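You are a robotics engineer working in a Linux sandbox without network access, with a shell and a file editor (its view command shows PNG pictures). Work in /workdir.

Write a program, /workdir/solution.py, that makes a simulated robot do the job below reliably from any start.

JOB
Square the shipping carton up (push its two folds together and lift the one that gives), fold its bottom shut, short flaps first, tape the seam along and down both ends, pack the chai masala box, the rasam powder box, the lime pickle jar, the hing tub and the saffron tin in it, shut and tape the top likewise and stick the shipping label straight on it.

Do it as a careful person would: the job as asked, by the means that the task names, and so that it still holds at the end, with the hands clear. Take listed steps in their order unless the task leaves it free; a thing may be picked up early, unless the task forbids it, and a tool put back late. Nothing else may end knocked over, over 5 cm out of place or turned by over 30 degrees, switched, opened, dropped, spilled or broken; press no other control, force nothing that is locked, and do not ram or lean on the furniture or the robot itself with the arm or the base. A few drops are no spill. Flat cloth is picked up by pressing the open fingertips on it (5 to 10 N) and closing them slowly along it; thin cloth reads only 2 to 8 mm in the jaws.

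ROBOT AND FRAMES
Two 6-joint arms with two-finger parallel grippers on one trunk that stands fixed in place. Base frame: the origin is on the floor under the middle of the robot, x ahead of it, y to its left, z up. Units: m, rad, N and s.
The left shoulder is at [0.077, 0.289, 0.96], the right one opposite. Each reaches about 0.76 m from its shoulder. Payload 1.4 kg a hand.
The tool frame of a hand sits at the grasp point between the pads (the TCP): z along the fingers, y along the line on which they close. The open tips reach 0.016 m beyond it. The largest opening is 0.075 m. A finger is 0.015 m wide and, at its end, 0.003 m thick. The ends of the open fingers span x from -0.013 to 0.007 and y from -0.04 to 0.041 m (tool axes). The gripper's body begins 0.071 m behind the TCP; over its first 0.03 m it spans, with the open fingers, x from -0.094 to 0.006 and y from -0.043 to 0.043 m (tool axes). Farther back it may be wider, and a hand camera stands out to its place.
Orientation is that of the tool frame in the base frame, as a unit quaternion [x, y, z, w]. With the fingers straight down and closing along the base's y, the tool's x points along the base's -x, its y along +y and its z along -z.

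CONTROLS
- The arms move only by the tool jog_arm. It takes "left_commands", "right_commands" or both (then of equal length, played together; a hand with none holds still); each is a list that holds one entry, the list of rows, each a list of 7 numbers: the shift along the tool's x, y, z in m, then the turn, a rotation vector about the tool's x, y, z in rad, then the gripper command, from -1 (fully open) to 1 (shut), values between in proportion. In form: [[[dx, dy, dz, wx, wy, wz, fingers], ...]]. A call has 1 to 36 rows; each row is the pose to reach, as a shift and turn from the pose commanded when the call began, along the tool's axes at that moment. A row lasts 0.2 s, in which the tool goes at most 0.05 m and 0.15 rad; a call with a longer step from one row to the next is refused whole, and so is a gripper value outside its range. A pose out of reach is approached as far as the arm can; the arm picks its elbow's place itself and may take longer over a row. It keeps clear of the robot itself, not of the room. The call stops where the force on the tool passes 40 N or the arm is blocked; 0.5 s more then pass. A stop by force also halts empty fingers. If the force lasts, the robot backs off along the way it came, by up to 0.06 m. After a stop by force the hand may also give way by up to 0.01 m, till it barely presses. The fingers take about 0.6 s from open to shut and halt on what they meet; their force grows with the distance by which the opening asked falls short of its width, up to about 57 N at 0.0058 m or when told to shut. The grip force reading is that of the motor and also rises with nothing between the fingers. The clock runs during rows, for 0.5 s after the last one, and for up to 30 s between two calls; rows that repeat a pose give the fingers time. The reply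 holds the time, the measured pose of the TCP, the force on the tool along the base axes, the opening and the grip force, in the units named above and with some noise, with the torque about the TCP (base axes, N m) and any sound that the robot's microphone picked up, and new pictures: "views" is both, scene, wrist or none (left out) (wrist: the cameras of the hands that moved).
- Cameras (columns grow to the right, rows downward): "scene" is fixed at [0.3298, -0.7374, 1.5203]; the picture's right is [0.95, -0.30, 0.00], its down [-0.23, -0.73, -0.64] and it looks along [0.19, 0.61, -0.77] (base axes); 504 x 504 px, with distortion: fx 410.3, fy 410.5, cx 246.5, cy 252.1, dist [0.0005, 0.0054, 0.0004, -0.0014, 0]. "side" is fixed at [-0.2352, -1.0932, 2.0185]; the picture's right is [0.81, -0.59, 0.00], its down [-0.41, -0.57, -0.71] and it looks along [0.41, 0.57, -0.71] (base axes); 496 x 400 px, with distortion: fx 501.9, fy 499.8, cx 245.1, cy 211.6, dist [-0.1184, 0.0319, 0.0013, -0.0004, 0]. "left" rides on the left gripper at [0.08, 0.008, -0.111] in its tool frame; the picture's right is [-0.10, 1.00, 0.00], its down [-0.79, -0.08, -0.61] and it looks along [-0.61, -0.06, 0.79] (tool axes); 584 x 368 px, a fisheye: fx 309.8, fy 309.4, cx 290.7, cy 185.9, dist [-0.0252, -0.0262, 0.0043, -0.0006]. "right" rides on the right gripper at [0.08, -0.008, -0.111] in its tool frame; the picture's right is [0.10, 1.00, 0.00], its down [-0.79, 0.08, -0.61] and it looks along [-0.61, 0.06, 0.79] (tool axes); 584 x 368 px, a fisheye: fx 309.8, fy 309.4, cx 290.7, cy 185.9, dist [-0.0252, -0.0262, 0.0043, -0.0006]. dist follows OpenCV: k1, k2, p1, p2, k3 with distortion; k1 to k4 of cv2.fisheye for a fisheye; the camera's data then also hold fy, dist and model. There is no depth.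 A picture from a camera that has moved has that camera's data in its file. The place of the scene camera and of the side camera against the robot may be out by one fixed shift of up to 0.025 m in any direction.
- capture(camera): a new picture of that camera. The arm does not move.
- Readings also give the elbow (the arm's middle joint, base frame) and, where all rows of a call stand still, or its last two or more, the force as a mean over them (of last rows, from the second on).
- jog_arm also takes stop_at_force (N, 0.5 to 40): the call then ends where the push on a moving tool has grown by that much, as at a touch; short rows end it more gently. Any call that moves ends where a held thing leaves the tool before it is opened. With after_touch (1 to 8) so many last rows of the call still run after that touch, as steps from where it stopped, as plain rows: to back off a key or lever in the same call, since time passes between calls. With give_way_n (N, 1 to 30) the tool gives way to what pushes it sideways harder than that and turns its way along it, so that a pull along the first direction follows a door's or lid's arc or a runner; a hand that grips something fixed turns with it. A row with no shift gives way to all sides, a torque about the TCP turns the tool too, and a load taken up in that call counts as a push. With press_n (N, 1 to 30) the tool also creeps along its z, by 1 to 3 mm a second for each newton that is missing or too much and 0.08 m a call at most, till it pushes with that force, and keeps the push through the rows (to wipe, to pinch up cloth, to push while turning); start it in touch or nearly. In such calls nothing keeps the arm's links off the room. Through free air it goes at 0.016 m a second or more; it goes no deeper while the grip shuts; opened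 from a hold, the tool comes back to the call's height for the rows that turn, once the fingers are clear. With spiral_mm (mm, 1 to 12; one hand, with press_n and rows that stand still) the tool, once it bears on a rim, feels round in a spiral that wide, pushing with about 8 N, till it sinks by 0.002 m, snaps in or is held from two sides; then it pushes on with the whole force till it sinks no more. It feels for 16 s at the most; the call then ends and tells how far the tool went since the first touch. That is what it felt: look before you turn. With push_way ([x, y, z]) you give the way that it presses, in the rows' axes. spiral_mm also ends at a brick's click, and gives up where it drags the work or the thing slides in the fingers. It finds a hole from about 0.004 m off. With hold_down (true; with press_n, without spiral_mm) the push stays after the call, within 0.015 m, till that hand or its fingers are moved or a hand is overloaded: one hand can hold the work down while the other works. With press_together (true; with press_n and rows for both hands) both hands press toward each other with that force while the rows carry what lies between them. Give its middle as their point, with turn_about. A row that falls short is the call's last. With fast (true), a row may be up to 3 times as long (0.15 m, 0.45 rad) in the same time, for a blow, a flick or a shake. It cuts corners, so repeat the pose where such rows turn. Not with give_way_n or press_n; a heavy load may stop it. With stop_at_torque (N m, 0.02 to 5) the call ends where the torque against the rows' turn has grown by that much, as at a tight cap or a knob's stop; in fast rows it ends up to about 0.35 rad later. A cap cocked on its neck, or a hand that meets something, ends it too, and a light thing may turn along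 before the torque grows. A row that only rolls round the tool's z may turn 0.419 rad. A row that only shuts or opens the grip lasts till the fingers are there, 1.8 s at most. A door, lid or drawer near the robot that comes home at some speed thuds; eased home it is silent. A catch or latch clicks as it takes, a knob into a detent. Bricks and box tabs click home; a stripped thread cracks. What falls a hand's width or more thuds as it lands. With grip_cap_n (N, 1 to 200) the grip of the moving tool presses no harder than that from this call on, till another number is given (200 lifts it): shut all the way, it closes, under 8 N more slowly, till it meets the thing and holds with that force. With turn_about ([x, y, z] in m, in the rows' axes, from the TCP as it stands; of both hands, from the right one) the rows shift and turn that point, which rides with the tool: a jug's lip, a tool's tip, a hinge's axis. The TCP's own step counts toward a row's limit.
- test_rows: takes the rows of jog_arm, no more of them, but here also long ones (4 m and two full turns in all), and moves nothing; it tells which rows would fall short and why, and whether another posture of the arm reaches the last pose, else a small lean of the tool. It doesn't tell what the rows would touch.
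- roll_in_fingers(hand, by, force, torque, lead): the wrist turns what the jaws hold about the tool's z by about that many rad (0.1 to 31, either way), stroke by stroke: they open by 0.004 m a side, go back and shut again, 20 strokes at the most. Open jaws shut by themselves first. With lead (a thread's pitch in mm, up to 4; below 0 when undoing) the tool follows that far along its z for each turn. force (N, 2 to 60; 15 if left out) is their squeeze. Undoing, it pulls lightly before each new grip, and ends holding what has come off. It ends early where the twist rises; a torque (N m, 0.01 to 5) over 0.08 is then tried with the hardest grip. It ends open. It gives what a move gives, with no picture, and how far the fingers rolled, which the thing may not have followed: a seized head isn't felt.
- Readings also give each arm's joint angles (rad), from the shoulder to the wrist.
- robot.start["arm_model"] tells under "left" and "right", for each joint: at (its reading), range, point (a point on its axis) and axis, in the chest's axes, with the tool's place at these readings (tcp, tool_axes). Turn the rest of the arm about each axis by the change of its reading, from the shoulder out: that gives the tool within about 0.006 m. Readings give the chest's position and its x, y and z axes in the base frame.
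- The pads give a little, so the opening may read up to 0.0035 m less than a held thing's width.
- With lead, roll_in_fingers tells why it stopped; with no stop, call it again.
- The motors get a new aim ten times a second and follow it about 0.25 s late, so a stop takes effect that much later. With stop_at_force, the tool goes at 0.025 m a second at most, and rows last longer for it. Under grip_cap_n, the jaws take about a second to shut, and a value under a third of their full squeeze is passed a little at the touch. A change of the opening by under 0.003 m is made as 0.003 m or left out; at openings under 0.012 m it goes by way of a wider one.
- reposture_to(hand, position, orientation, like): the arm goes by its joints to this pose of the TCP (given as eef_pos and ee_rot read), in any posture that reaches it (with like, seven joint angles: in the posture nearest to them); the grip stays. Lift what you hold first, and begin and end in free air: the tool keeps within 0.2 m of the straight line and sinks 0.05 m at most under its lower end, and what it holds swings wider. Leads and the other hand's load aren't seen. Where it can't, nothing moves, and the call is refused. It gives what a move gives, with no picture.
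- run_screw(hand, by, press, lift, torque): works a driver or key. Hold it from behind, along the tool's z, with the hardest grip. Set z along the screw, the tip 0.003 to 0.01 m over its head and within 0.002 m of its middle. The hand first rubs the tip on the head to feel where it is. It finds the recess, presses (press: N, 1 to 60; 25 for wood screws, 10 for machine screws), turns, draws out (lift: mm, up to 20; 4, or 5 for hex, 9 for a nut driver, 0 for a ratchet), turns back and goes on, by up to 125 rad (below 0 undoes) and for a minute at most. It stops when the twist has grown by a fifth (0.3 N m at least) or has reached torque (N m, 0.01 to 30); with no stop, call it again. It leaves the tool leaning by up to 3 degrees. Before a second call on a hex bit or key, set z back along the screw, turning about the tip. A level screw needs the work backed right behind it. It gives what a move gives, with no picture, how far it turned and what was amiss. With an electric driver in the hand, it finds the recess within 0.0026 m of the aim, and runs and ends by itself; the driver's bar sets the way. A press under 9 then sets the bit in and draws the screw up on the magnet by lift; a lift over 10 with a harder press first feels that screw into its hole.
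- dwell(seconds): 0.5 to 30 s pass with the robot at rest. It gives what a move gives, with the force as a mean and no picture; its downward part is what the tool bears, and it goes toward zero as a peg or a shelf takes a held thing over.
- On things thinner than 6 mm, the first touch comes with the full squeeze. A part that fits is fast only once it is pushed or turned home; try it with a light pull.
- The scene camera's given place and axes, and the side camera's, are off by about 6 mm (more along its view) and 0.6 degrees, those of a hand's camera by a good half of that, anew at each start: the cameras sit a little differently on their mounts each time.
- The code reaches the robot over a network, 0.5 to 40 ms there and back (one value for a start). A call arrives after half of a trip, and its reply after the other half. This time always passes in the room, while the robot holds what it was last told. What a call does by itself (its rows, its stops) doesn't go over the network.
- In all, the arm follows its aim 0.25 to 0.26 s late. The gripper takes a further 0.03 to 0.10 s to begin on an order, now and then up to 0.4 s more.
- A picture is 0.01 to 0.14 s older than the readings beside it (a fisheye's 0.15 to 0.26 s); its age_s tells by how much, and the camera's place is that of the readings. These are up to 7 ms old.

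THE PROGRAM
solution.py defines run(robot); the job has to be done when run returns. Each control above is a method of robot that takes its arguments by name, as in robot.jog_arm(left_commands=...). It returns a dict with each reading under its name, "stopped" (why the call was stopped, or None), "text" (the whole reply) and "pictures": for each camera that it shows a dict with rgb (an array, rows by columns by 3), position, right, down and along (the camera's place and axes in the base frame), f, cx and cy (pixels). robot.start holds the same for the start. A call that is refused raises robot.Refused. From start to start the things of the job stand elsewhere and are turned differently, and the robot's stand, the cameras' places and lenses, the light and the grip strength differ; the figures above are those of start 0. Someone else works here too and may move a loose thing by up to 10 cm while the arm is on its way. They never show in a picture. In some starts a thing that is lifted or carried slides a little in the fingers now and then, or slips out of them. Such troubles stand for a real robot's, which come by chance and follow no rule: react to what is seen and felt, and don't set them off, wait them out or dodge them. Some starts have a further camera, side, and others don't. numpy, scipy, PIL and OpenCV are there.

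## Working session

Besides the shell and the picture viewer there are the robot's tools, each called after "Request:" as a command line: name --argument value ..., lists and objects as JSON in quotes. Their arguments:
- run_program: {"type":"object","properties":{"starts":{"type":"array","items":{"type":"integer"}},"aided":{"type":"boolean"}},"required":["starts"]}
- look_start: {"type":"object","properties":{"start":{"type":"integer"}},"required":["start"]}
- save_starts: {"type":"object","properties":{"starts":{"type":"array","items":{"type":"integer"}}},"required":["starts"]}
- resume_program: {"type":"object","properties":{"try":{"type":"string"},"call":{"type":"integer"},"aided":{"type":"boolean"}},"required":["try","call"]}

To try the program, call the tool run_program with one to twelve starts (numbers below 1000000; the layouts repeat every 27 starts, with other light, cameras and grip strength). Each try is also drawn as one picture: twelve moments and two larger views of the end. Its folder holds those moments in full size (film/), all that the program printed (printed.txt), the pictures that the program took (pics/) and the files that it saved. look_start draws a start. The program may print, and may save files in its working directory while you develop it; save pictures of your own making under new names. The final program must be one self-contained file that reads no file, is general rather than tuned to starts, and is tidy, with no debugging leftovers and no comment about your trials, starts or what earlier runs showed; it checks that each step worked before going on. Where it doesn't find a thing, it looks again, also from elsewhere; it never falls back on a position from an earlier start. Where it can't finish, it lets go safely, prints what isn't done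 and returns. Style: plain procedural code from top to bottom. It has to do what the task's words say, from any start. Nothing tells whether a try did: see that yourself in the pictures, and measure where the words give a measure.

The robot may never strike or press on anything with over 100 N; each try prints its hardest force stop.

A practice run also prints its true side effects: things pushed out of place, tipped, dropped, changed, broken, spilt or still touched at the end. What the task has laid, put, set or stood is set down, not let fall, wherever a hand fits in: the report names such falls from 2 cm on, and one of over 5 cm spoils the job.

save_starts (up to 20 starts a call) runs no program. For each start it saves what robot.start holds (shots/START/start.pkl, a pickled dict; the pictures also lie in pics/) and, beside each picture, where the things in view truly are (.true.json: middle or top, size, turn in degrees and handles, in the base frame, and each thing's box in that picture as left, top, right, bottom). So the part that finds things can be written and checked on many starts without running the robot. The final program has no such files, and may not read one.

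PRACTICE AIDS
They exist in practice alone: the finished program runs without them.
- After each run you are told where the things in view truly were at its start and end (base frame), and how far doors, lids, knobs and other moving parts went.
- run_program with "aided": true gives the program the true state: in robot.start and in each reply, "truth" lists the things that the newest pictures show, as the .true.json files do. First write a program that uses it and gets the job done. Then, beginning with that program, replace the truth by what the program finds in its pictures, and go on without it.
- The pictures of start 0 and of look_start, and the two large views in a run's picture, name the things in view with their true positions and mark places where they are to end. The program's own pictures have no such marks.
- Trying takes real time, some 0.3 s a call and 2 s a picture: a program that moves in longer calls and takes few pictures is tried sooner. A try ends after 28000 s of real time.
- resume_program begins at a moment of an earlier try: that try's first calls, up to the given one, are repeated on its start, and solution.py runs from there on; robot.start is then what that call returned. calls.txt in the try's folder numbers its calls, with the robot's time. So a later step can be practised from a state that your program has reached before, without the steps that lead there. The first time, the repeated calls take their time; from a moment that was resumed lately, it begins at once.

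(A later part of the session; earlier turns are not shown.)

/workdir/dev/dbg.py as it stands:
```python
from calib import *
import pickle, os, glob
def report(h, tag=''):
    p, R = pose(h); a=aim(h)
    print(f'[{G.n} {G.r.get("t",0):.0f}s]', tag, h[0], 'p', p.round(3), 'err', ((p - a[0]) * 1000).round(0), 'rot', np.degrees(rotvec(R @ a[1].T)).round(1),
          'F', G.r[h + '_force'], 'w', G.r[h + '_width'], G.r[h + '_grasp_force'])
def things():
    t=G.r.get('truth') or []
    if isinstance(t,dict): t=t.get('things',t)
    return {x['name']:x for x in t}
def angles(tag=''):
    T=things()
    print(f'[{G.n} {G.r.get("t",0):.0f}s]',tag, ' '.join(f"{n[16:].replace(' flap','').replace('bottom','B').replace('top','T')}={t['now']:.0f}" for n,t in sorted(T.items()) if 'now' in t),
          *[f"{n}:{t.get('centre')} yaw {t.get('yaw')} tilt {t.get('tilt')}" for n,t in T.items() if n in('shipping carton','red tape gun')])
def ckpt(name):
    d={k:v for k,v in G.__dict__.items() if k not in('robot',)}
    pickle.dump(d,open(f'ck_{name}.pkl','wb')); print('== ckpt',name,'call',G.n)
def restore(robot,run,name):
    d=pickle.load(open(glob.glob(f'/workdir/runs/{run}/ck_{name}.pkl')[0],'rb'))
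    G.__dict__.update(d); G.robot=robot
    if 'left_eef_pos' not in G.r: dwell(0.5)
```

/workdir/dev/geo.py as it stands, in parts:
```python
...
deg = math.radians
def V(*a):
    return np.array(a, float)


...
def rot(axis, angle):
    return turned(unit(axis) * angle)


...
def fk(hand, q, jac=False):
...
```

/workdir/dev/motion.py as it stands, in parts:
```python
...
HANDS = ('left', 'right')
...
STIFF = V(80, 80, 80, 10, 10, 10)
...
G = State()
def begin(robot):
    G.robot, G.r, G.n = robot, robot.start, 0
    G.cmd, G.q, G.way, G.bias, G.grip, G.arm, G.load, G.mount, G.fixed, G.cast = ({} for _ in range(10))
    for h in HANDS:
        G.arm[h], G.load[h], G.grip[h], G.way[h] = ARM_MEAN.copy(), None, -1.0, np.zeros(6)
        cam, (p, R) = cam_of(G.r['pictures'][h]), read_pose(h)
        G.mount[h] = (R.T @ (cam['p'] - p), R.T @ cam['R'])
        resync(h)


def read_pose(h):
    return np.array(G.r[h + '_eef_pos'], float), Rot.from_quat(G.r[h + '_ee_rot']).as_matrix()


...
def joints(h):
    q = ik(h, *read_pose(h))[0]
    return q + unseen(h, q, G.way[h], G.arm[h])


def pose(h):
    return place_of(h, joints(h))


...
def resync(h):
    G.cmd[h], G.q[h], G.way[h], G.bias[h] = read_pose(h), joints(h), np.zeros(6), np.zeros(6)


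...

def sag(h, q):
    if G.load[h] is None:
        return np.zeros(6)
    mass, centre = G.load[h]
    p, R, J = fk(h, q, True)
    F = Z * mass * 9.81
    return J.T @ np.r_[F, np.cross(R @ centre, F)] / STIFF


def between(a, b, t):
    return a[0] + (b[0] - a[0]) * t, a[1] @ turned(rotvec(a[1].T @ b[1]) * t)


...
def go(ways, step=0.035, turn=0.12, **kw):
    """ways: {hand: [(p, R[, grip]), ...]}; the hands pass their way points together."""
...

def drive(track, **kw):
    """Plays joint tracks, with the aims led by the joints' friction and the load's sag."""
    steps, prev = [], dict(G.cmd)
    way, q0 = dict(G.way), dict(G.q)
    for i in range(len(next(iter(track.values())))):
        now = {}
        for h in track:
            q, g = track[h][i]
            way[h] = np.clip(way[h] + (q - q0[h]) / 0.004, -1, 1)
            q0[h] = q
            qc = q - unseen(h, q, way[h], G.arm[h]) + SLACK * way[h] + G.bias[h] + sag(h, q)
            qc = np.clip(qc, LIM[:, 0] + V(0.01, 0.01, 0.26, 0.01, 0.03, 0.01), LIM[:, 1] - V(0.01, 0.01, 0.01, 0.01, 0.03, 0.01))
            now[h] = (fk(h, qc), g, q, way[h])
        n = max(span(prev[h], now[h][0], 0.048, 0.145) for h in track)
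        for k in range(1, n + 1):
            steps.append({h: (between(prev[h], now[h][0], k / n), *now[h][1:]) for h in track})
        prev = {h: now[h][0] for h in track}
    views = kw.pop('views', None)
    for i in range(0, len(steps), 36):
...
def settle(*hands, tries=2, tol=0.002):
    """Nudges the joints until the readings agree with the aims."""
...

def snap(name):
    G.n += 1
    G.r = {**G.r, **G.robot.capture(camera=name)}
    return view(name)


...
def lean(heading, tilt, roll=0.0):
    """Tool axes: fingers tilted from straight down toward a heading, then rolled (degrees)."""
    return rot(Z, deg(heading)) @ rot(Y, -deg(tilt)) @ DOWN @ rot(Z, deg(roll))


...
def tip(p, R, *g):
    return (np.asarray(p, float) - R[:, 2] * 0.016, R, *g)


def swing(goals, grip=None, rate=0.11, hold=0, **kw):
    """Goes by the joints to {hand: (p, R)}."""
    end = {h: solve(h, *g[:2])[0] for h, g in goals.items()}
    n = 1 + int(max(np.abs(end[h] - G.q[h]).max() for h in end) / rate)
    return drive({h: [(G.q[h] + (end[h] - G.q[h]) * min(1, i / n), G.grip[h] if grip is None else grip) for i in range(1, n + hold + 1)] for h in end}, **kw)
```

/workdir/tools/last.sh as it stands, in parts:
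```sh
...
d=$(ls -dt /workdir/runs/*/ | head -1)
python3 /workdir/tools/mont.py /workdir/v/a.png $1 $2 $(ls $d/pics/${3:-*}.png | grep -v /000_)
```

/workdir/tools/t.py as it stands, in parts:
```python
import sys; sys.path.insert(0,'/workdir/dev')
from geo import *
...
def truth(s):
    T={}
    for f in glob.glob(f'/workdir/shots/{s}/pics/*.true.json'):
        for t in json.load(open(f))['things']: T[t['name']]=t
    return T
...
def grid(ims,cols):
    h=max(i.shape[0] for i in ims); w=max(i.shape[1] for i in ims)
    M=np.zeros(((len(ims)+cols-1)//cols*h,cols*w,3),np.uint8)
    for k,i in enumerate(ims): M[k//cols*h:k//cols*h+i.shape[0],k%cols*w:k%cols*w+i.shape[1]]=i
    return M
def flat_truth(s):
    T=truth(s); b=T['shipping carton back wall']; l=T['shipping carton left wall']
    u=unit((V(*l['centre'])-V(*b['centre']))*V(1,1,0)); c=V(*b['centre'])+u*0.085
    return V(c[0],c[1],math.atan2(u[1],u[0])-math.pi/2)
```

```bash
cd /workdir; cat > tools/plan.py <<'E'
from t import *
ims=[]
S=330
def px(P): P=np.atleast_2d(P); return np.round(np.stack([(0.45-P[:,1])*S,(0.8-P[:,0])*S],1)).astype(np.int32)
def rect(c,s,yaw): return np.array([V(*c[:2],0)+rot(Z,yaw)@V(a*s[0]/2,b*s[1]/2,0) for a,b in((1,1),(1,-1),(-1,-1),(-1,1))])
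for s in range(27):
    T=truth(s); f=flat_truth(s); im=np.full((int(.62*S),int(1.15*S),3),255,np.uint8)
    cv2.rectangle(im,(0,0),(im.shape[1]-1,im.shape[0]-1),(0,0,0))
    cv2.polylines(im,[px(rect(f,(.27,.41),f[2]))],True,(40,110,170),1); cv2.polylines(im,[px(rect(f,(.1,.41),f[2]))],True,(40,110,170),1)
    cv2.circle(im,tuple(px(V(*f[:2],0)+rot(Z,f[2])@V(0,.205,0))[0].tolist()),3,(255,0,0),-1)
    for n,col in (('chai masala box',(0,140,0)),('rasam powder box',(0,120,255)),('label feeder',(0,0,0)),('shipping label',(160,160,160))):
        t=T[n]; cv2.polylines(im,[px(rect(t['centre'],t['size'],deg(t['yaw'])))],True,col,1)
    for n,col in (('lime pickle jar',(0,200,120)),('hing tub',(0,200,220)),('saffron tin',(0,0,220))):
        t=T[n]; cv2.circle(im,tuple(px(V(*t['centre']))[0].tolist()),int(t['size'][0]/2*S),col,1)
    t=T.get('red tape gun')
    if t: cv2.polylines(im,[px(rect(t['centre'],t['size'],deg(t['yaw'])))],True,(0,0,255),1)
    if s in(0,5): print(t)
    cv2.putText(im,str(s),(3,14),0,0.5,(0,0,0))
    ims.append(im)
cv2.imwrite('/workdir/v/a.png',grid(ims,4))
E
cd tools; python3 plan.py
```

```text
NoneTraceback (most recent call last):
  File "/workdir/tools/plan.py", line 12, in <module>
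    t=T[n]; cv2.polylines(im,[px(rect(t['centre'],t['size'],deg(t['yaw'])))],True,col,1)
      ~^^^
KeyError: 'label feeder'
```

View /workdir/v/a.png

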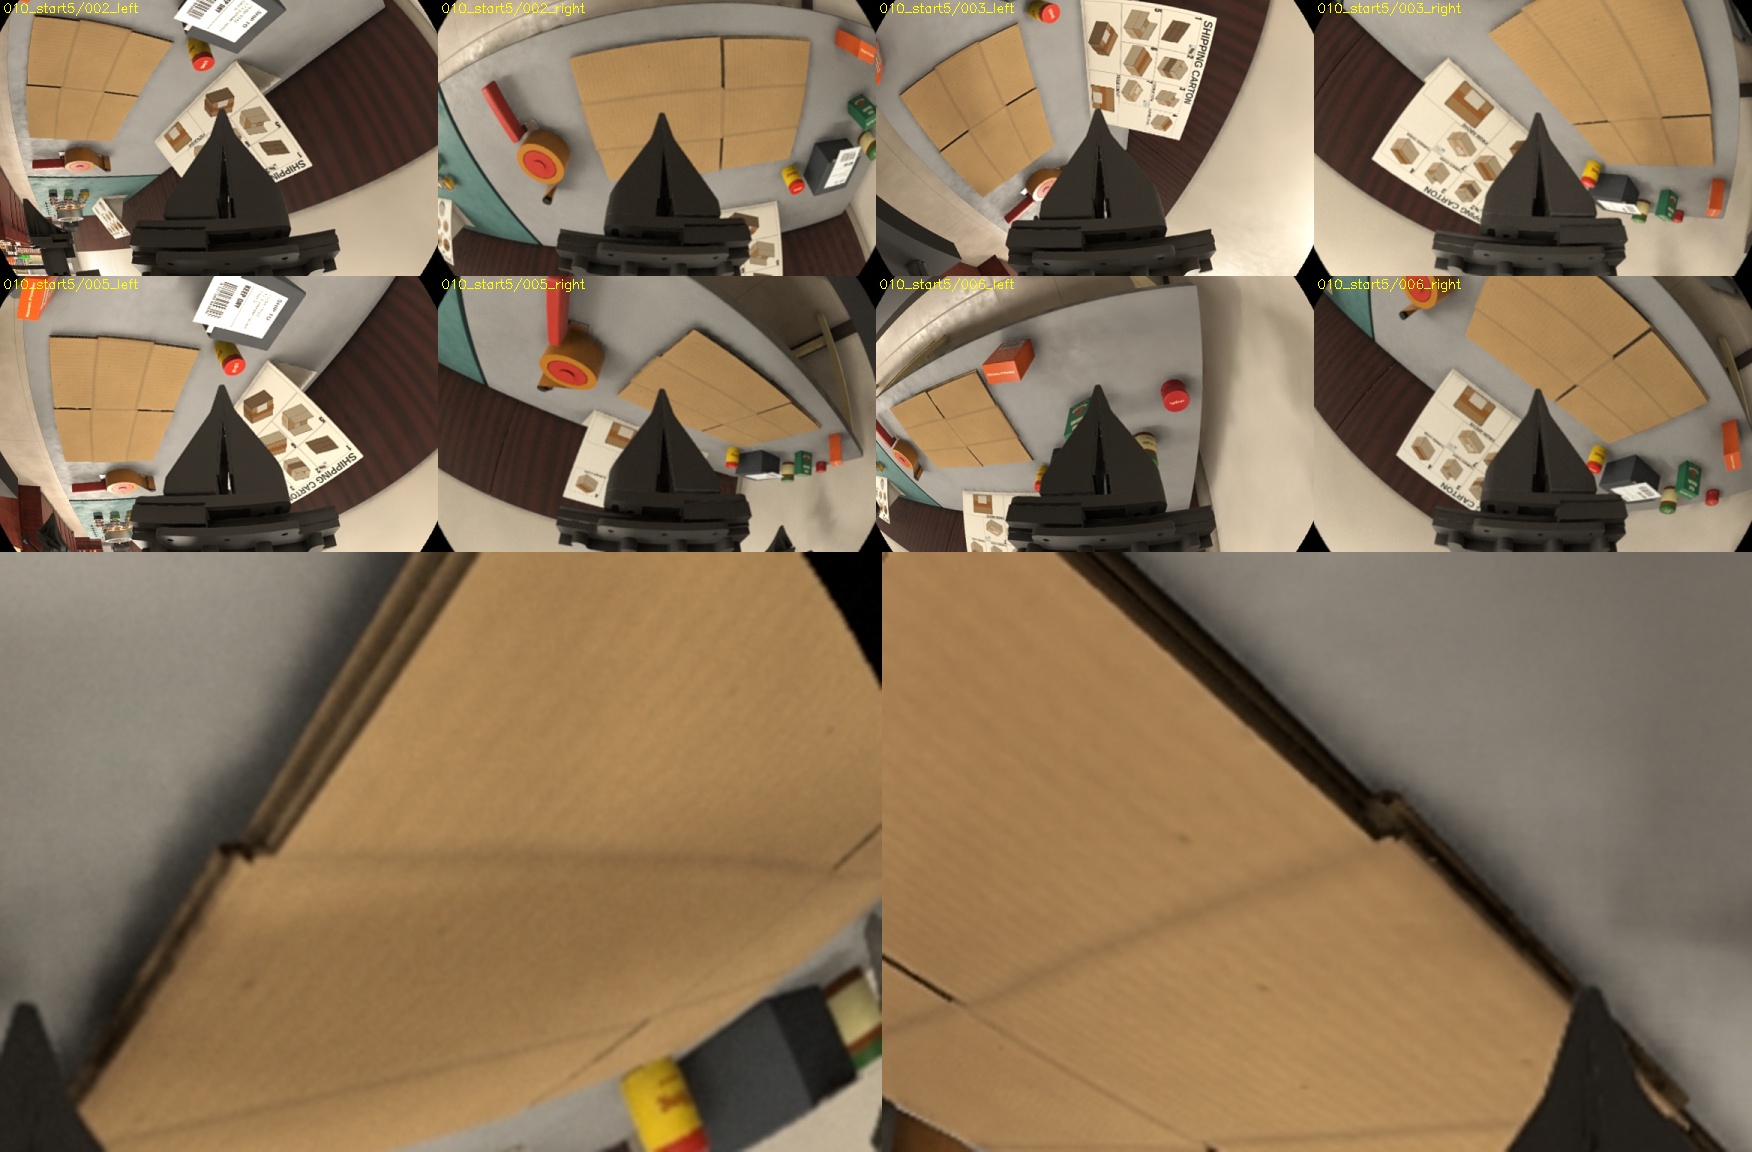

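```bash
cd /workdir/tools; sed -i 's/t=T\[n\]; cv2/t=T.get(n); t and cv2/' plan.py; python3 plan.py; python3 -c "
from t import *
for s in range(27):
    t=truth(s).get('red tape gun')
    if t: print(s,t)
"
```

```text
None
None
```

View /workdir/v/a.png

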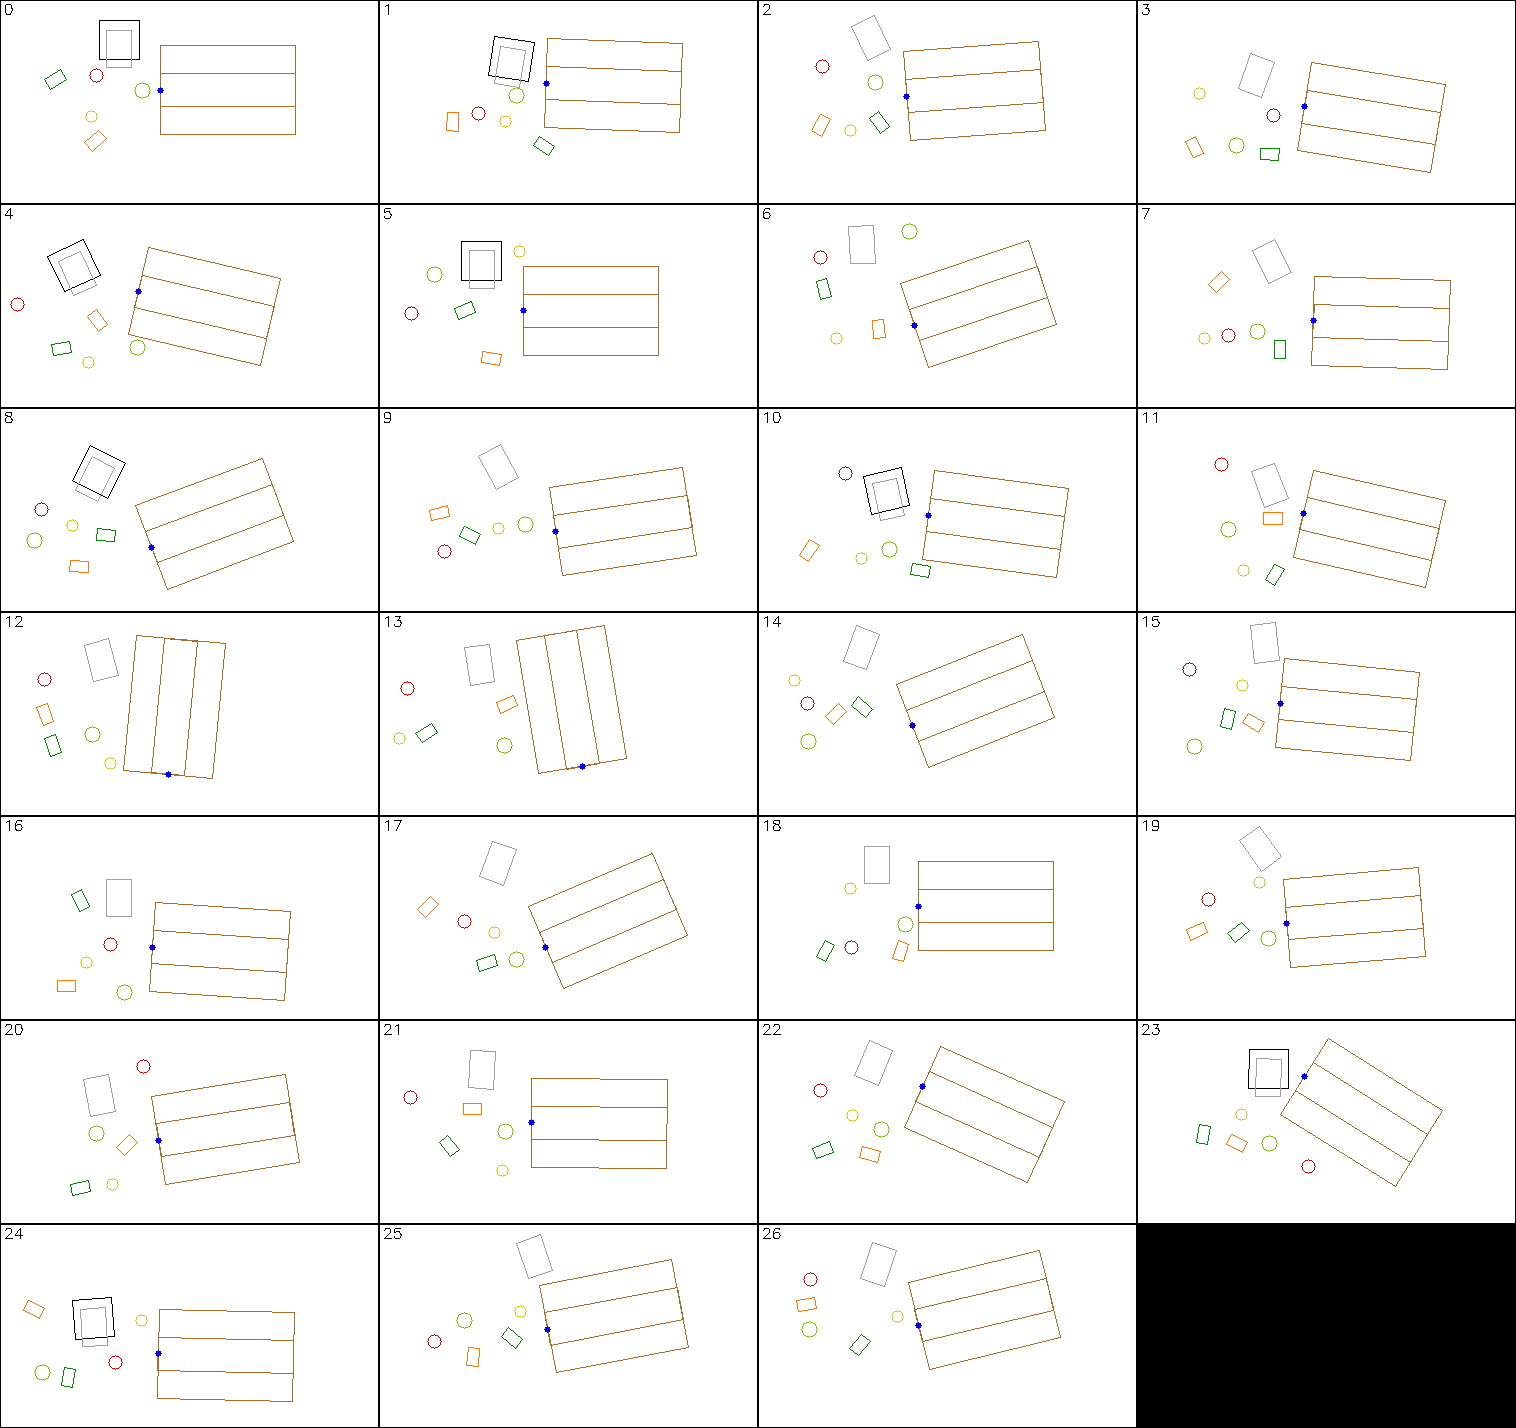

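```bash
cd /workdir; cat > solution.py <<'E'
import sys; sys.path.insert(0, '/workdir/dev')
from dbg import *
def run(robot):
    restore(robot,'011_start5','cal')
    f=G.flat; A=rot(Z,f[2]); W=lambda x,y,z: V(f[0],f[1],TABLE)+A@V(x,y,z)
    RL=lean(-65,28,-50); RR=lean(50,35,40)
    swing({'left':tip(W(0,.217,.1),RL),'right':tip(W(0,-.22,.1),RR)})
    go({'left':[tip(W(0,.217,.012),RL)],'right':[tip(W(0,-.22,.012),RR)]}); settle('left','right')
    go({'left':[tip(W(0,.217,-.006),RL)],'right':[tip(W(0,-.22,.001),RR)]},step=0.005,views='both')
    for h in HANDS: report(h)
    angles()
    for d in (0.015,0.03,0.045):
        go({'left':[tip(W(0,.217-d*.7,-.008),RL)],'right':[tip(W(0,-.22+d,.001),RR)]},step=0.005,views='scene')
        for h in HANDS: report(h)
        angles(f'push {d}')
    ckpt('a')
    for t in (6,12,20,35):
        a=deg(t)
        go({'right':[tip(W(0,-.035-.17*math.cos(a)+0.03,.17*math.sin(a)),RR)]},step=0.005,views='both')
        for h in HANDS: report(h)
        angles(f'arc {t}')
E
```

```text
(no output)
```

Request:
resume_program --try "011_start5" --call 13 --aided true

```text
start 5: the program ran to its end; ended at 55 s after 12 calls; force stops 0; side effects: order carton right is still touched; order carton left is still touched; picture: runs/012_start5/film.png
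truly, at the start (base frame, m): shipping carton middle [0.478, -0.105, 0.742], turned -90.0 degrees; chai masala box middle [0.479, 0.19, 0.777], turned -68.0 degrees; shipping carton inside top [0.433, -0.105, 0.828], turned -90.0 degrees; rasam powder box middle [0.333, 0.112, 0.777], turned 81.0 degrees; lime pickle jar middle [0.588, 0.282, 0.775], turned -138.0 degrees; hing tub middle [0.658, 0.027, 0.771], turned -71.0 degrees; saffron tin middle [0.469, 0.352, 0.758], turned 96.0 degrees; shipping label middle [0.603, 0.14, 0.815], turned -90.0 degrees; shipping carton left bottom flap middle [0.388, -0.07, 0.749], turned to 0.0 degrees (shut 90.0, open 0.0); shipping carton front bottom flap middle [0.384, -0.105, 0.742], turned to 0.0 degrees (shut 90.0, open 0.0); shipping carton left wall middle [0.478, -0.07, 0.749], turned to 2.0 degrees (shut 90.0, open 0.0); shipping carton back bottom flap middle [0.384, -0.275, 0.752], turned to 0.0 degrees (shut 90.0, open 0.0); shipping carton right bottom flap middle [0.388, -0.31, 0.745], turned to -0.0 degrees (shut 90.0, open 0.0); shipping carton back wall middle [0.478, -0.275, 0.752], turned to 178.0 degrees (shut 90.0, open 0.0); label feeder middle [0.629, 0.14, 0.777], turned -90.0 degrees; shipping carton left top flap middle [0.568, -0.07, 0.749], turned to 0.0 degrees (shut 90.0, open 0.0)
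truly, at the end (base frame, m): shipping carton middle [0.482, -0.103, 0.768], turned -88.0 degrees; chai masala box middle [0.479, 0.19, 0.777], turned -68.0 degrees; shipping carton inside top [0.436, -0.086, 0.852], turned -88.0 degrees; rasam powder box middle [0.333, 0.112, 0.777], turned 81.0 degrees; lime pickle jar middle [0.588, 0.282, 0.775], turned -138.0 degrees; hing tub middle [0.658, 0.027, 0.771], turned -71.0 degrees; saffron tin middle [0.469, 0.352, 0.758], turned 96.0 degrees; shipping label middle [0.603, 0.14, 0.815], turned -90.0 degrees; shipping carton left wall middle [0.481, -0.067, 0.767], turned to 2.0 degrees (shut 90.0, open 0.0); shipping carton right wall middle [0.489, -0.303, 0.814], turned to 2.0 degrees (shut 90.0, open 0.0); shipping carton left top flap middle [0.57, -0.064, 0.768], turned to 0.0 degrees (shut 90.0, open 0.0); shipping carton back wall middle [0.488, -0.267, 0.813], turned to 178.0 degrees (shut 90.0, open 0.0); shipping carton left bottom flap middle [0.391, -0.07, 0.767], turned to 0.0 degrees (shut 90.0, open 0.0); shipping carton right bottom flap middle [0.399, -0.306, 0.813], turned to -0.0 degrees (shut 90.0, open 0.0); red tape gun middle [0.487, -0.526, 0.769], turned 10.0 degrees; shipping carton front top flap middle [0.576, -0.099, 0.769], turned to 0.0 degrees (shut 90.0, open 0.0)
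truly, parts that move: shipping carton left bottom flap turns from 90 (shut) to 0 (open) degrees: 0 at the start, 0 to 0 on the way, 0 at the end; shipping carton front bottom flap turns from 90 (shut) to 0 (open) degrees: 0 at the start, 0 to 0 on the way, 0 at the end; shipping carton left wall turns from 90 (shut) to 0 (open) degrees: 2 at the start, 2 to 2 on the way, 2 at the end; shipping carton back bottom flap turns from 90 (shut) to 0 (open) degrees: 0 at the start, 0 to 0 on the way, 0 at the end; shipping carton right bottom flap turns from 90 (shut) to 0 (open) degrees: -0 at the start, -0 to -0 on the way, -0 at the end; shipping carton back wall turns from 90 (shut) to 0 (open) degrees: 178 at the start, 178 to 178 on the way, 178 at the end; shipping carton left top flap turns from 90 (shut) to 0 (open) degrees: 0 at the start, 0 to 0 on the way, 0 at the end; shipping carton right wall turns from 90 (shut) to 0 (open) degrees: 2 at the start, 2 to 2 on the way, 2 at the end
l p [0.483 0.022 0.757] err [ 8.  5. 10.] rot [ 0.4 -0.8  0.8] F [-6.9, 4.3, 3.0] w 0.0 44.7
[20 47s]  r p [ 0.48  -0.4    0.759] err [  6. -17.   5.] rot [-2.7 -1.3 -1.2] F [2.8, -7.0, 3.2] w 0.0 45.8
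[20 47s] push 0.03 back T=0 back wall=178 left B=0 left T=0 left wall=2 right B=-0 right wall=2 shipping carton:[0.478, -0.105, 0.742] yaw -90.0 tilt 0 red tape gun:[0.487, -0.526, 0.769] yaw 10.0 tilt 0
[21 48s]  l p [0.483 0.02  0.757] err [ 8. 14. 11.] rot [ 1.5 -0.5  1.5] F [-7.7, 8.6, 4.9] w 0.0 45.5
[21 48s]  r p [ 0.48  -0.397  0.759] err [  6. -29.   5.] rot [-4.4 -1.3 -2.2] F [1.7, -8.6, 3.8] w 0.0 44.6
[21 48s] push 0.045 back T=0 back wall=178 left B=0 left T=0 left wall=2 right B=-0 right wall=2 shipping carton:[0.478, -0.105, 0.742] yaw -90.0 tilt 0 red tape gun:[0.487, -0.526, 0.769] yaw 10.0 tilt 0
== ckpt a call 21
[22 50s]  l p [0.483 0.02  0.757] err [ 8. 14. 11.] rot [ 1.6 -0.3  1.7] F [-7.6, 8.3, 5.5] w 0.0 44.8
[22 50s]  r p [ 0.478 -0.397  0.763] err [  4. -30.  -8.] rot [-5.  -0.5 -2.3] F [0.6, -6.8, -4.6] w 0.0 45.0
[22 50s] arc 6 back B=0 back wall=178 left B=0 left T=0 left wall=2 right B=-0 right wall=2 shipping carton:[0.477, -0.105, 0.743] yaw -90.0 tilt 0 red tape gun:[0.487, -0.526, 0.769] yaw 10.0 tilt 0
[23 51s]  l p [0.483 0.02  0.757] err [ 8. 14. 11.] rot [ 1.7 -0.3  1.8] F [-7.1, 8.6, 6.0] w 0.0 45.0
[23 51s]  r p [ 0.481 -0.395  0.782] err [  7. -31.  -6.] rot [-5.6 -0.9 -2. ] F [-0.5, -6.9, -3.2] w 0.0 45.2
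[23 51s] arc 12 back B=0 back wall=178 left B=0 left T=0 left wall=2 right B=-0 right wall=2 shipping carton:[0.478, -0.105, 0.748] yaw -90.0 tilt 3 red tape gun:[0.487, -0.526, 0.769] yaw 10.0 tilt 0
[24 53s]  l p [0.483 0.02  0.757] err [ 8. 14. 11.] rot [ 1.7 -0.2  1.7] F [-8.3, 8.1, 5.6] w 0.0 45.3
[24 53s]  r p [ 0.485 -0.393  0.808] err [ 11. -35.  -3.] rot [-6.2 -1.6 -2.1] F [0.1, -6.9, -2.2] w 0.0 44.9
[24 53s] arc 20 back wall=178 front T=0 left B=0 left T=0 left wall=2 right B=-0 right wall=2 shipping carton:[0.479, -0.104, 0.756] yaw -89.0 tilt 6 red tape gun:[0.487, -0.526, 0.769] yaw 10.0 tilt 0
[25 55s]  l p [0.483 0.02  0.757] err [ 8. 14. 11.] rot [ 1.8 -0.3  1.9] F [-6.5, 7.4, 7.1] w 0.0 45.2
[25 55s]  r p [ 0.492 -0.383  0.849] err [ 18. -46.  -1.] rot [-8.7 -3.4 -3.1] F [0.6, -9.7, -1.0] w 0.0 44.8
[25 55s] arc 35 back wall=178 front T=0 left B=0 left T=0 left wall=2 right B=-0 right wall=2 shipping carton:[0.482, -0.103, 0.768] yaw -88.0 tilt 12 red tape gun:[0.487, -0.526, 0.769] yaw 10.0 tilt 0
```

```bash
cd /workdir; python3 - <<'E'
s=open('dev/motion.py').read()
old=s[s.index('def sag(h, q):'):s.index('def between')]
new='''def sag(h, q, push):
    """How far the joints' aims must lead to bear the load and to push with the fingertips."""
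    p, R, J = fk(h, q, True)
    wrench = np.r_[push, np.cross(R[:, 2] * 0.016, push)]
    if G.load[h]:
        F = Z * G.load[h][0] * 9.81
        wrench += np.r_[F, np.cross(R @ G.load[h][1], F)]
    return J.T @ wrench / STIFF


'''
s=s.replace(old,new)
s=s.replace("G.mount, G.fixed, G.cast = ({} for _ in range(10))","G.mount, G.fixed, G.cast, G.push = ({} for _ in range(11))")
s=s.replace("G.cmd[h], G.q[h], G.way[h], G.bias[h] = read_pose(h), joints(h), np.zeros(6), np.zeros(6)","G.cmd[h], G.q[h], G.way[h], G.bias[h], G.push[h] = read_pose(h), joints(h), np.zeros(6), np.zeros(6), np.zeros(3)")
s=s.replace('''def drive(track, **kw):''','''def drive(track, push=None, **kw):''')
s=s.replace('''    for i in range(len(next(iter(track.values())))):
        now = {}
''','''    count, before = len(next(iter(track.values()))), dict(G.push)
    G.push.update({h: np.asarray(f, float) for h, f in (push or {}).items()})
    for i in range(count):
        now = {}
''')
s=s.replace("G.bias[h] + sag(h, q)","G.bias[h] + sag(h, q, before[h] + (G.push[h] - before[h]) * (i + 1) / count)")
s=s.replace('''def snap(name):''','''def bear(push, rows=3, **kw):
    """Stays in place while the hands' pushes change to {hand: force}."""
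    return drive({h: [(G.q[h], G.grip[h])] * rows for h in push}, push, **kw)


def snap(name):''')
open('dev/motion.py','w').write(s)
s=open('dev/dbg.py').read()
s=s.replace("G.__dict__.update(d); G.robot=robot","G.push={h:np.zeros(3) for h in HANDS}; G.__dict__.update(d); G.robot=robot")
s=s.replace("""*[f"{n}:{t.get('centre')} yaw {t.get('yaw')} tilt {t.get('tilt')}" for n,t in T.items() if n in('shipping carton','red tape gun')])""","""*[f"{n[-6:]}:{t.get('centre')} yaw {t.get('yaw')} tilt {t.get('tilt')}" for n,t in T.items() if n in names])""").replace("def angles(tag=''):","def angles(tag='',names=('shipping carton',)):")
open('dev/dbg.py','w').write(s)
E
cat > solution.py <<'E'
import sys; sys.path.insert(0, '/workdir/dev')
from dbg import *
def run(robot):
    restore(robot,'011_start5','cal')
    f=G.flat; A=rot(Z,f[2]); W=lambda x,y,z: V(f[0],f[1],TABLE)+A@V(x,y,z)
    RL=lean(-65,28,-50); RR=lean(50,35,40)
    swing({'left':tip(W(0,.217,.1),RL),'right':tip(W(0,-.22,.1),RR)})
    go({'left':[tip(W(0,.217,.012),RL)],'right':[tip(W(0,-.22,.012),RR)]}); settle('left','right')
    go({'left':[tip(W(0,.217,-.002),RL)],'right':[tip(W(0,-.22,.001),RR)]},step=0.005)
    go({'left':[tip(W(0,.203,-.002),RL)],'right':[tip(W(0,-.203,.001),RR)]},step=0.005,push={'left':V(0,-6,-2),'right':V(0,6,0)})
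    go({'right':[tip(W(0,-.203,.025),RR)]},step=0.005,views='scene')
    for h in HANDS: report(h)
    angles()
    for F in (10,14,18,22,26):
        bear({'left':V(0,-F,-2),'right':V(0,F,0)},views='scene')
        for h in HANDS: report(h)
        angles(f'push {F}')
        if max(t.get('now',0) for n,t in things().items() if n.endswith(('left wall','right wall')))>5: break
    snap('left');snap('right')
E
```

```text
(no output)
```

Request:
resume_program --try "011_start5" --call 13 --aided true

```text
start 5: the program ran to its end; ended at 53 s after 14 calls; force stops 0; side effects: none; picture: runs/013_start5/film.png
truly, at the start (base frame, m): shipping carton middle [0.478, -0.105, 0.742], turned -90.0 degrees; chai masala box middle [0.479, 0.19, 0.777], turned -68.0 degrees; shipping carton inside top [0.433, -0.105, 0.828], turned -90.0 degrees; rasam powder box middle [0.333, 0.112, 0.777], turned 81.0 degrees; lime pickle jar middle [0.588, 0.282, 0.775], turned -138.0 degrees; hing tub middle [0.658, 0.027, 0.771], turned -71.0 degrees; saffron tin middle [0.469, 0.352, 0.758], turned 96.0 degrees; shipping label middle [0.603, 0.14, 0.815], turned -90.0 degrees; shipping carton left bottom flap middle [0.388, -0.07, 0.749], turned to 0.0 degrees (shut 90.0, open 0.0); shipping carton front bottom flap middle [0.384, -0.105, 0.742], turned to 0.0 degrees (shut 90.0, open 0.0); shipping carton left wall middle [0.478, -0.07, 0.749], turned to 2.0 degrees (shut 90.0, open 0.0); shipping carton back bottom flap middle [0.384, -0.275, 0.752], turned to 0.0 degrees (shut 90.0, open 0.0); shipping carton right bottom flap middle [0.388, -0.31, 0.745], turned to -0.0 degrees (shut 90.0, open 0.0); shipping carton back wall middle [0.478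, -0.275, 0.752], turned to 178.0 degrees (shut 90.0, open 0.0); label feeder middle [0.629, 0.14, 0.777], turned -90.0 degrees; shipping carton left top flap middle [0.568, -0.07, 0.749], turned to 0.0 degrees (shut 90.0, open 0.0)
truly, at the end (base frame, m): chai masala box middle [0.479, 0.19, 0.777], turned -68.0 degrees; shipping carton inside top [0.433, -0.08, 0.828], turned -89.0 degrees; rasam powder box middle [0.333, 0.112, 0.777], turned 81.0 degrees; lime pickle jar middle [0.588, 0.282, 0.775], turned -138.0 degrees; hing tub middle [0.658, 0.027, 0.771], turned -71.0 degrees; saffron tin middle [0.469, 0.352, 0.758], turned 96.0 degrees; shipping label middle [0.603, 0.14, 0.815], turned -90.0 degrees; shipping carton back wall middle [0.48, -0.249, 0.752], turned to 178.0 degrees (shut 90.0, open 0.0); shipping carton right bottom flap middle [0.39, -0.285, 0.745], turned to -0.1 degrees (shut 90.0, open 0.0); shipping carton back bottom flap middle [0.386, -0.25, 0.752], turned to 0.1 degrees (shut 90.0, open 0.0); shipping carton left wall middle [0.478, -0.044, 0.749], turned to 2.0 degrees (shut 90.0, open 0.0); shipping carton front bottom flap middle [0.384, -0.08, 0.742], turned to 0.1 degrees (shut 90.0, open 0.0); shipping carton left bottom flap middle [0.388, -0.045, 0.749], turned to 0.0 degrees (shut 90.0, open 0.0); shipping carton front top flap middle [0.572, -0.078, 0.742], turned to 0.1 degrees (shut 90.0, open 0.0); shipping carton left top flap middle [0.567, -0.043, 0.749], turned to 0.0 degrees (shut 90.0, open 0.0); shipping carton back top flap middle [0.574, -0.248, 0.752], turned to 0.1 degrees (shut 90.0, open 0.0)
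truly, parts that move: shipping carton left bottom flap turns from 90 (shut) to 0 (open) degrees: 0 at the start, 0 to 0 on the way, 0 at the end; shipping carton front bottom flap turns from 90 (shut) to 0 (open) degrees: 0 at the start, 0 to 0.1 on the way, 0.1 at the end; shipping carton left wall turns from 90 (shut) to 0 (open) degrees: 2 at the start, 2 to 2 on the way, 2 at the end; shipping carton back bottom flap turns from 90 (shut) to 0 (open) degrees: 0 at the start, 0 to 0.1 on the way, 0.1 at the end; shipping carton right bottom flap turns from 90 (shut) to 0 (open) degrees: -0 at the start, -0.1 to -0 on the way, -0.1 at the end; shipping carton back wall turns from 90 (shut) to 0 (open) degrees: 178 at the start, 178 to 178 on the way, 178 at the end; shipping carton left top flap turns from 90 (shut) to 0 (open) degrees: 0 at the start, 0 to 0 on the way, 0 at the end; shipping carton right wall turns from 90 (shut) to 0 (open) degrees: 2 at the start, 2 to 2 on the way, 2 at the end
[20 47s]  l p [ 0.48  -0.     0.767] err [  5. -24.  14.] rot [-3.7 -1.7 -1.3] F [-6.0, 4.6, 2.9] w 0.0 44.8
[20 47s]  r p [ 0.466 -0.375  0.772] err [-8. 21. -6.] rot [4.  3.4 0.4] F [-0.5, -2.8, -3.1] w 0.0 45.3
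[20 47s]  back wall=178 front B=0 front T=0 left B=0 left T=0 left wall=2 right B=-0 carton:[0.478, -0.079, 0.744] yaw -89.0 tilt 1
[21 48s]  l p [ 0.475 -0.022  0.773] err [ -0. -46.  21.] rot [-7.4 -1.9 -3.4] F [-6.2, 3.9, 1.7] w 0.0 45.3
[21 48s]  r p [ 0.459 -0.348  0.781] err [-15.  48.   3.] rot [9.8 5.3 2. ] F [0.3, -2.2, -1.9] w 0.0 45.5
[21 48s] push 10 back B=0 back wall=178 front B=0 front T=0 left B=0 left T=0 left wall=2 right B=-0 carton:[0.478, -0.079, 0.742] yaw -89.0 tilt 0
[22 50s]  l p [ 0.472 -0.045  0.783] err [ -3. -68.  31.] rot [-11.5  -3.   -5.6] F [-3.6, 3.0, 1.6] w 0.0 45.0
[22 50s]  r p [ 0.454 -0.327  0.789] err [-20.  69.  11.] rot [14.5  6.8  2.7] F [1.4, -1.5, -2.6] w 0.0 46.0
[22 50s] push 14 back B=0 back wall=178 front B=0 front T=0 left B=0 left T=0 left wall=2 right B=-0 carton:[0.478, -0.079, 0.742] yaw -89.0 tilt 0
[23 51s]  l p [ 0.466 -0.064  0.793] err [ -9. -88.  41.] rot [-15.1  -2.9  -7.9] F [-4.4, 2.9, 0.5] w 0.0 45.5
[23 51s]  r p [ 0.45  -0.308  0.797] err [-24.  87.  19.] rot [18.6  8.3  3.4] F [1.1, -0.2, -1.6] w 0.0 45.2
[23 51s] push 18 back B=0 back wall=178 front B=0 front T=0 left B=0 left T=0 left wall=2 right B=-0 carton:[0.478, -0.079, 0.742] yaw -89.0 tilt 0
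[24 52s]  l p [ 0.462 -0.083  0.806] err [ -13. -107.   54.] rot [-19.5  -3.3 -10.4] F [-4.7, 3.8, 1.2] w 0.0 45.6
[24 52s]  r p [ 0.446 -0.29   0.804] err [-28. 106.  26.] rot [22.8  9.8  3.7] F [3.4, -3.0, -0.7] w 0.0 45.4
[24 52s] push 22 back B=0 back wall=178 front B=0 front T=0 left B=0 left T=0 left wall=2 right B=-0 carton:[0.478, -0.079, 0.742] yaw -89.0 tilt 0
[25 53s]  l p [ 0.455 -0.103  0.819] err [ -20. -127.   67.] rot [-23.3  -4.  -13.2] F [-3.0, 2.6, 0.1] w 0.0 45.3
[25 53s]  r p [ 0.436 -0.272  0.812] err [-38. 124.  33.] rot [27.3 12.3  3.9] F [1.9, -2.7, -1.2] w 0.0 45.6
[25 53s] push 26 back B=0 back wall=178 front B=0 front T=0 left B=0 left T=0 left wall=2 right B=-0 carton:[0.478, -0.079, 0.742] yaw -89.0 tilt 0
```

```bash
cd /workdir; cat $(ls -dt runs/*/ | head -1)/printed.txt
```

```text
[20 47s]  l p [ 0.48  -0.     0.767] err [  5. -24.  14.] rot [-3.7 -1.7 -1.3] F [-6.0, 4.6, 2.9] w 0.0 44.8
[20 47s]  r p [ 0.466 -0.375  0.772] err [-8. 21. -6.] rot [4.  3.4 0.4] F [-0.5, -2.8, -3.1] w 0.0 45.3
[20 47s]  back wall=178 front B=0 front T=0 left B=0 left T=0 left wall=2 right B=-0 carton:[0.478, -0.079, 0.744] yaw -89.0 tilt 1
[21 48s]  l p [ 0.475 -0.022  0.773] err [ -0. -46.  21.] rot [-7.4 -1.9 -3.4] F [-6.2, 3.9, 1.7] w 0.0 45.3
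[21 48s]  r p [ 0.459 -0.348  0.781] err [-15.  48.   3.] rot [9.8 5.3 2. ] F [0.3, -2.2, -1.9] w 0.0 45.5
[21 48s] push 10 back B=0 back wall=178 front B=0 front T=0 left B=0 left T=0 left wall=2 right B=-0 carton:[0.478, -0.079, 0.742] yaw -89.0 tilt 0
[22 50s]  l p [ 0.472 -0.045  0.783] err [ -3. -68.  31.] rot [-11.5  -3.   -5.6] F [-3.6, 3.0, 1.6] w 0.0 45.0
[22 50s]  r p [ 0.454 -0.327  0.789] err [-20.  69.  11.] rot [14.5  6.8  2.7] F [1.4, -1.5, -2.6] w 0.0 46.0
[22 50s] push 14 back B=0 back wall=178 front B=0 front T=0 left B=0 left T=0 left wall=2 right B=-0 carton:[0.478, -0.079, 0.742] yaw -89.0 tilt 0
[23 51s]  l p [ 0.466 -0.064  0.793] err [ -9. -88.  41.] rot [-15.1  -2.9  -7.9] F [-4.4, 2.9, 0.5] w 0.0 45.5
[23 51s]  r p [ 0.45  -0.308  0.797] err [-24.  87.  19.] rot [18.6  8.3  3.4] F [1.1, -0.2, -1.6] w 0.0 45.2
[23 51s] push 18 back B=0 back wall=178 front B=0 front T=0 left B=0 left T=0 left wall=2 right B=-0 carton:[0.478, -0.079, 0.742] yaw -89.0 tilt 0
[24 52s]  l p [ 0.462 -0.083  0.806] err [ -13. -107.   54.] rot [-19.5  -3.3 -10.4] F [-4.7, 3.8, 1.2] w 0.0 45.6
[24 52s]  r p [ 0.446 -0.29   0.804] err [-28. 106.  26.] rot [22.8  9.8  3.7] F [3.4, -3.0, -0.7] w 0.0 45.4
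[24 52s] push 22 back B=0 back wall=178 front B=0 front T=0 left B=0 left T=0 left wall=2 right B=-0 carton:[0.478, -0.079, 0.742] yaw -89.0 tilt 0
[25 53s]  l p [ 0.455 -0.103  0.819] err [ -20. -127.   67.] rot [-23.3  -4.  -13.2] F [-3.0, 2.6, 0.1] w 0.0 45.3
[25 53s]  r p [ 0.436 -0.272  0.812] err [-38. 124.  33.] rot [27.3 12.3  3.9] F [1.9, -2.7, -1.2] w 0.0 45.6
[25 53s] push 26 back B=0 back wall=178 front B=0 front T=0 left B=0 left T=0 left wall=2 right B=-0 carton:[0.478, -0.079, 0.742] yaw -89.0 tilt 0
```

```bash
cd /workdir; cat > solution.py <<'E'
import sys; sys.path.insert(0, '/workdir/dev')
from dbg import *
def run(robot):
    restore(robot,'011_start5','cal')
    f=G.flat; A=rot(Z,f[2]); W=lambda x,y,z: V(f[0],f[1],TABLE)+A@V(x,y,z)
    RL=lean(-90,25,-90); RR=lean(90,25,90)
    swing({'left':tip(W(0,.217,.1),RL),'right':tip(W(0,-.22,.1),RR)})
    go({'left':[tip(W(0,.217,.012),RL)],'right':[tip(W(0,-.22,.012),RR)]}); settle('left','right')
    go({'left':[tip(W(0,.217,0),RL)]*3,'right':[tip(W(0,-.22,.0),RR)]*3},step=0.005,push={'left':V(0,0,-5),'right':V(0,0,-2)})
    go({'left':[tip(W(0,.208,0),RL)],'right':[tip(W(0,-.203,.0),RR)]},step=0.005,push={'left':V(0,-6,-6),'right':V(0,6,-1)},views='both')
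    for h in HANDS: report(h)
    angles()
    for F in (10,14,18,22,26):
        bear({'left':V(0,-F,-6),'right':V(0,F,0.5)},views='scene')
        for h in HANDS: report(h)
        angles(f'push {F}')
        if max(t.get('now',0) for n,t in things().items() if n.endswith(('left wall','right wall')))>5: break
        if max(np.linalg.norm(pose(h)[0]-aim(h)[0]) for h in HANDS)>0.03: break
    snap('left');snap('right')
E
```

```text
(no output)
```

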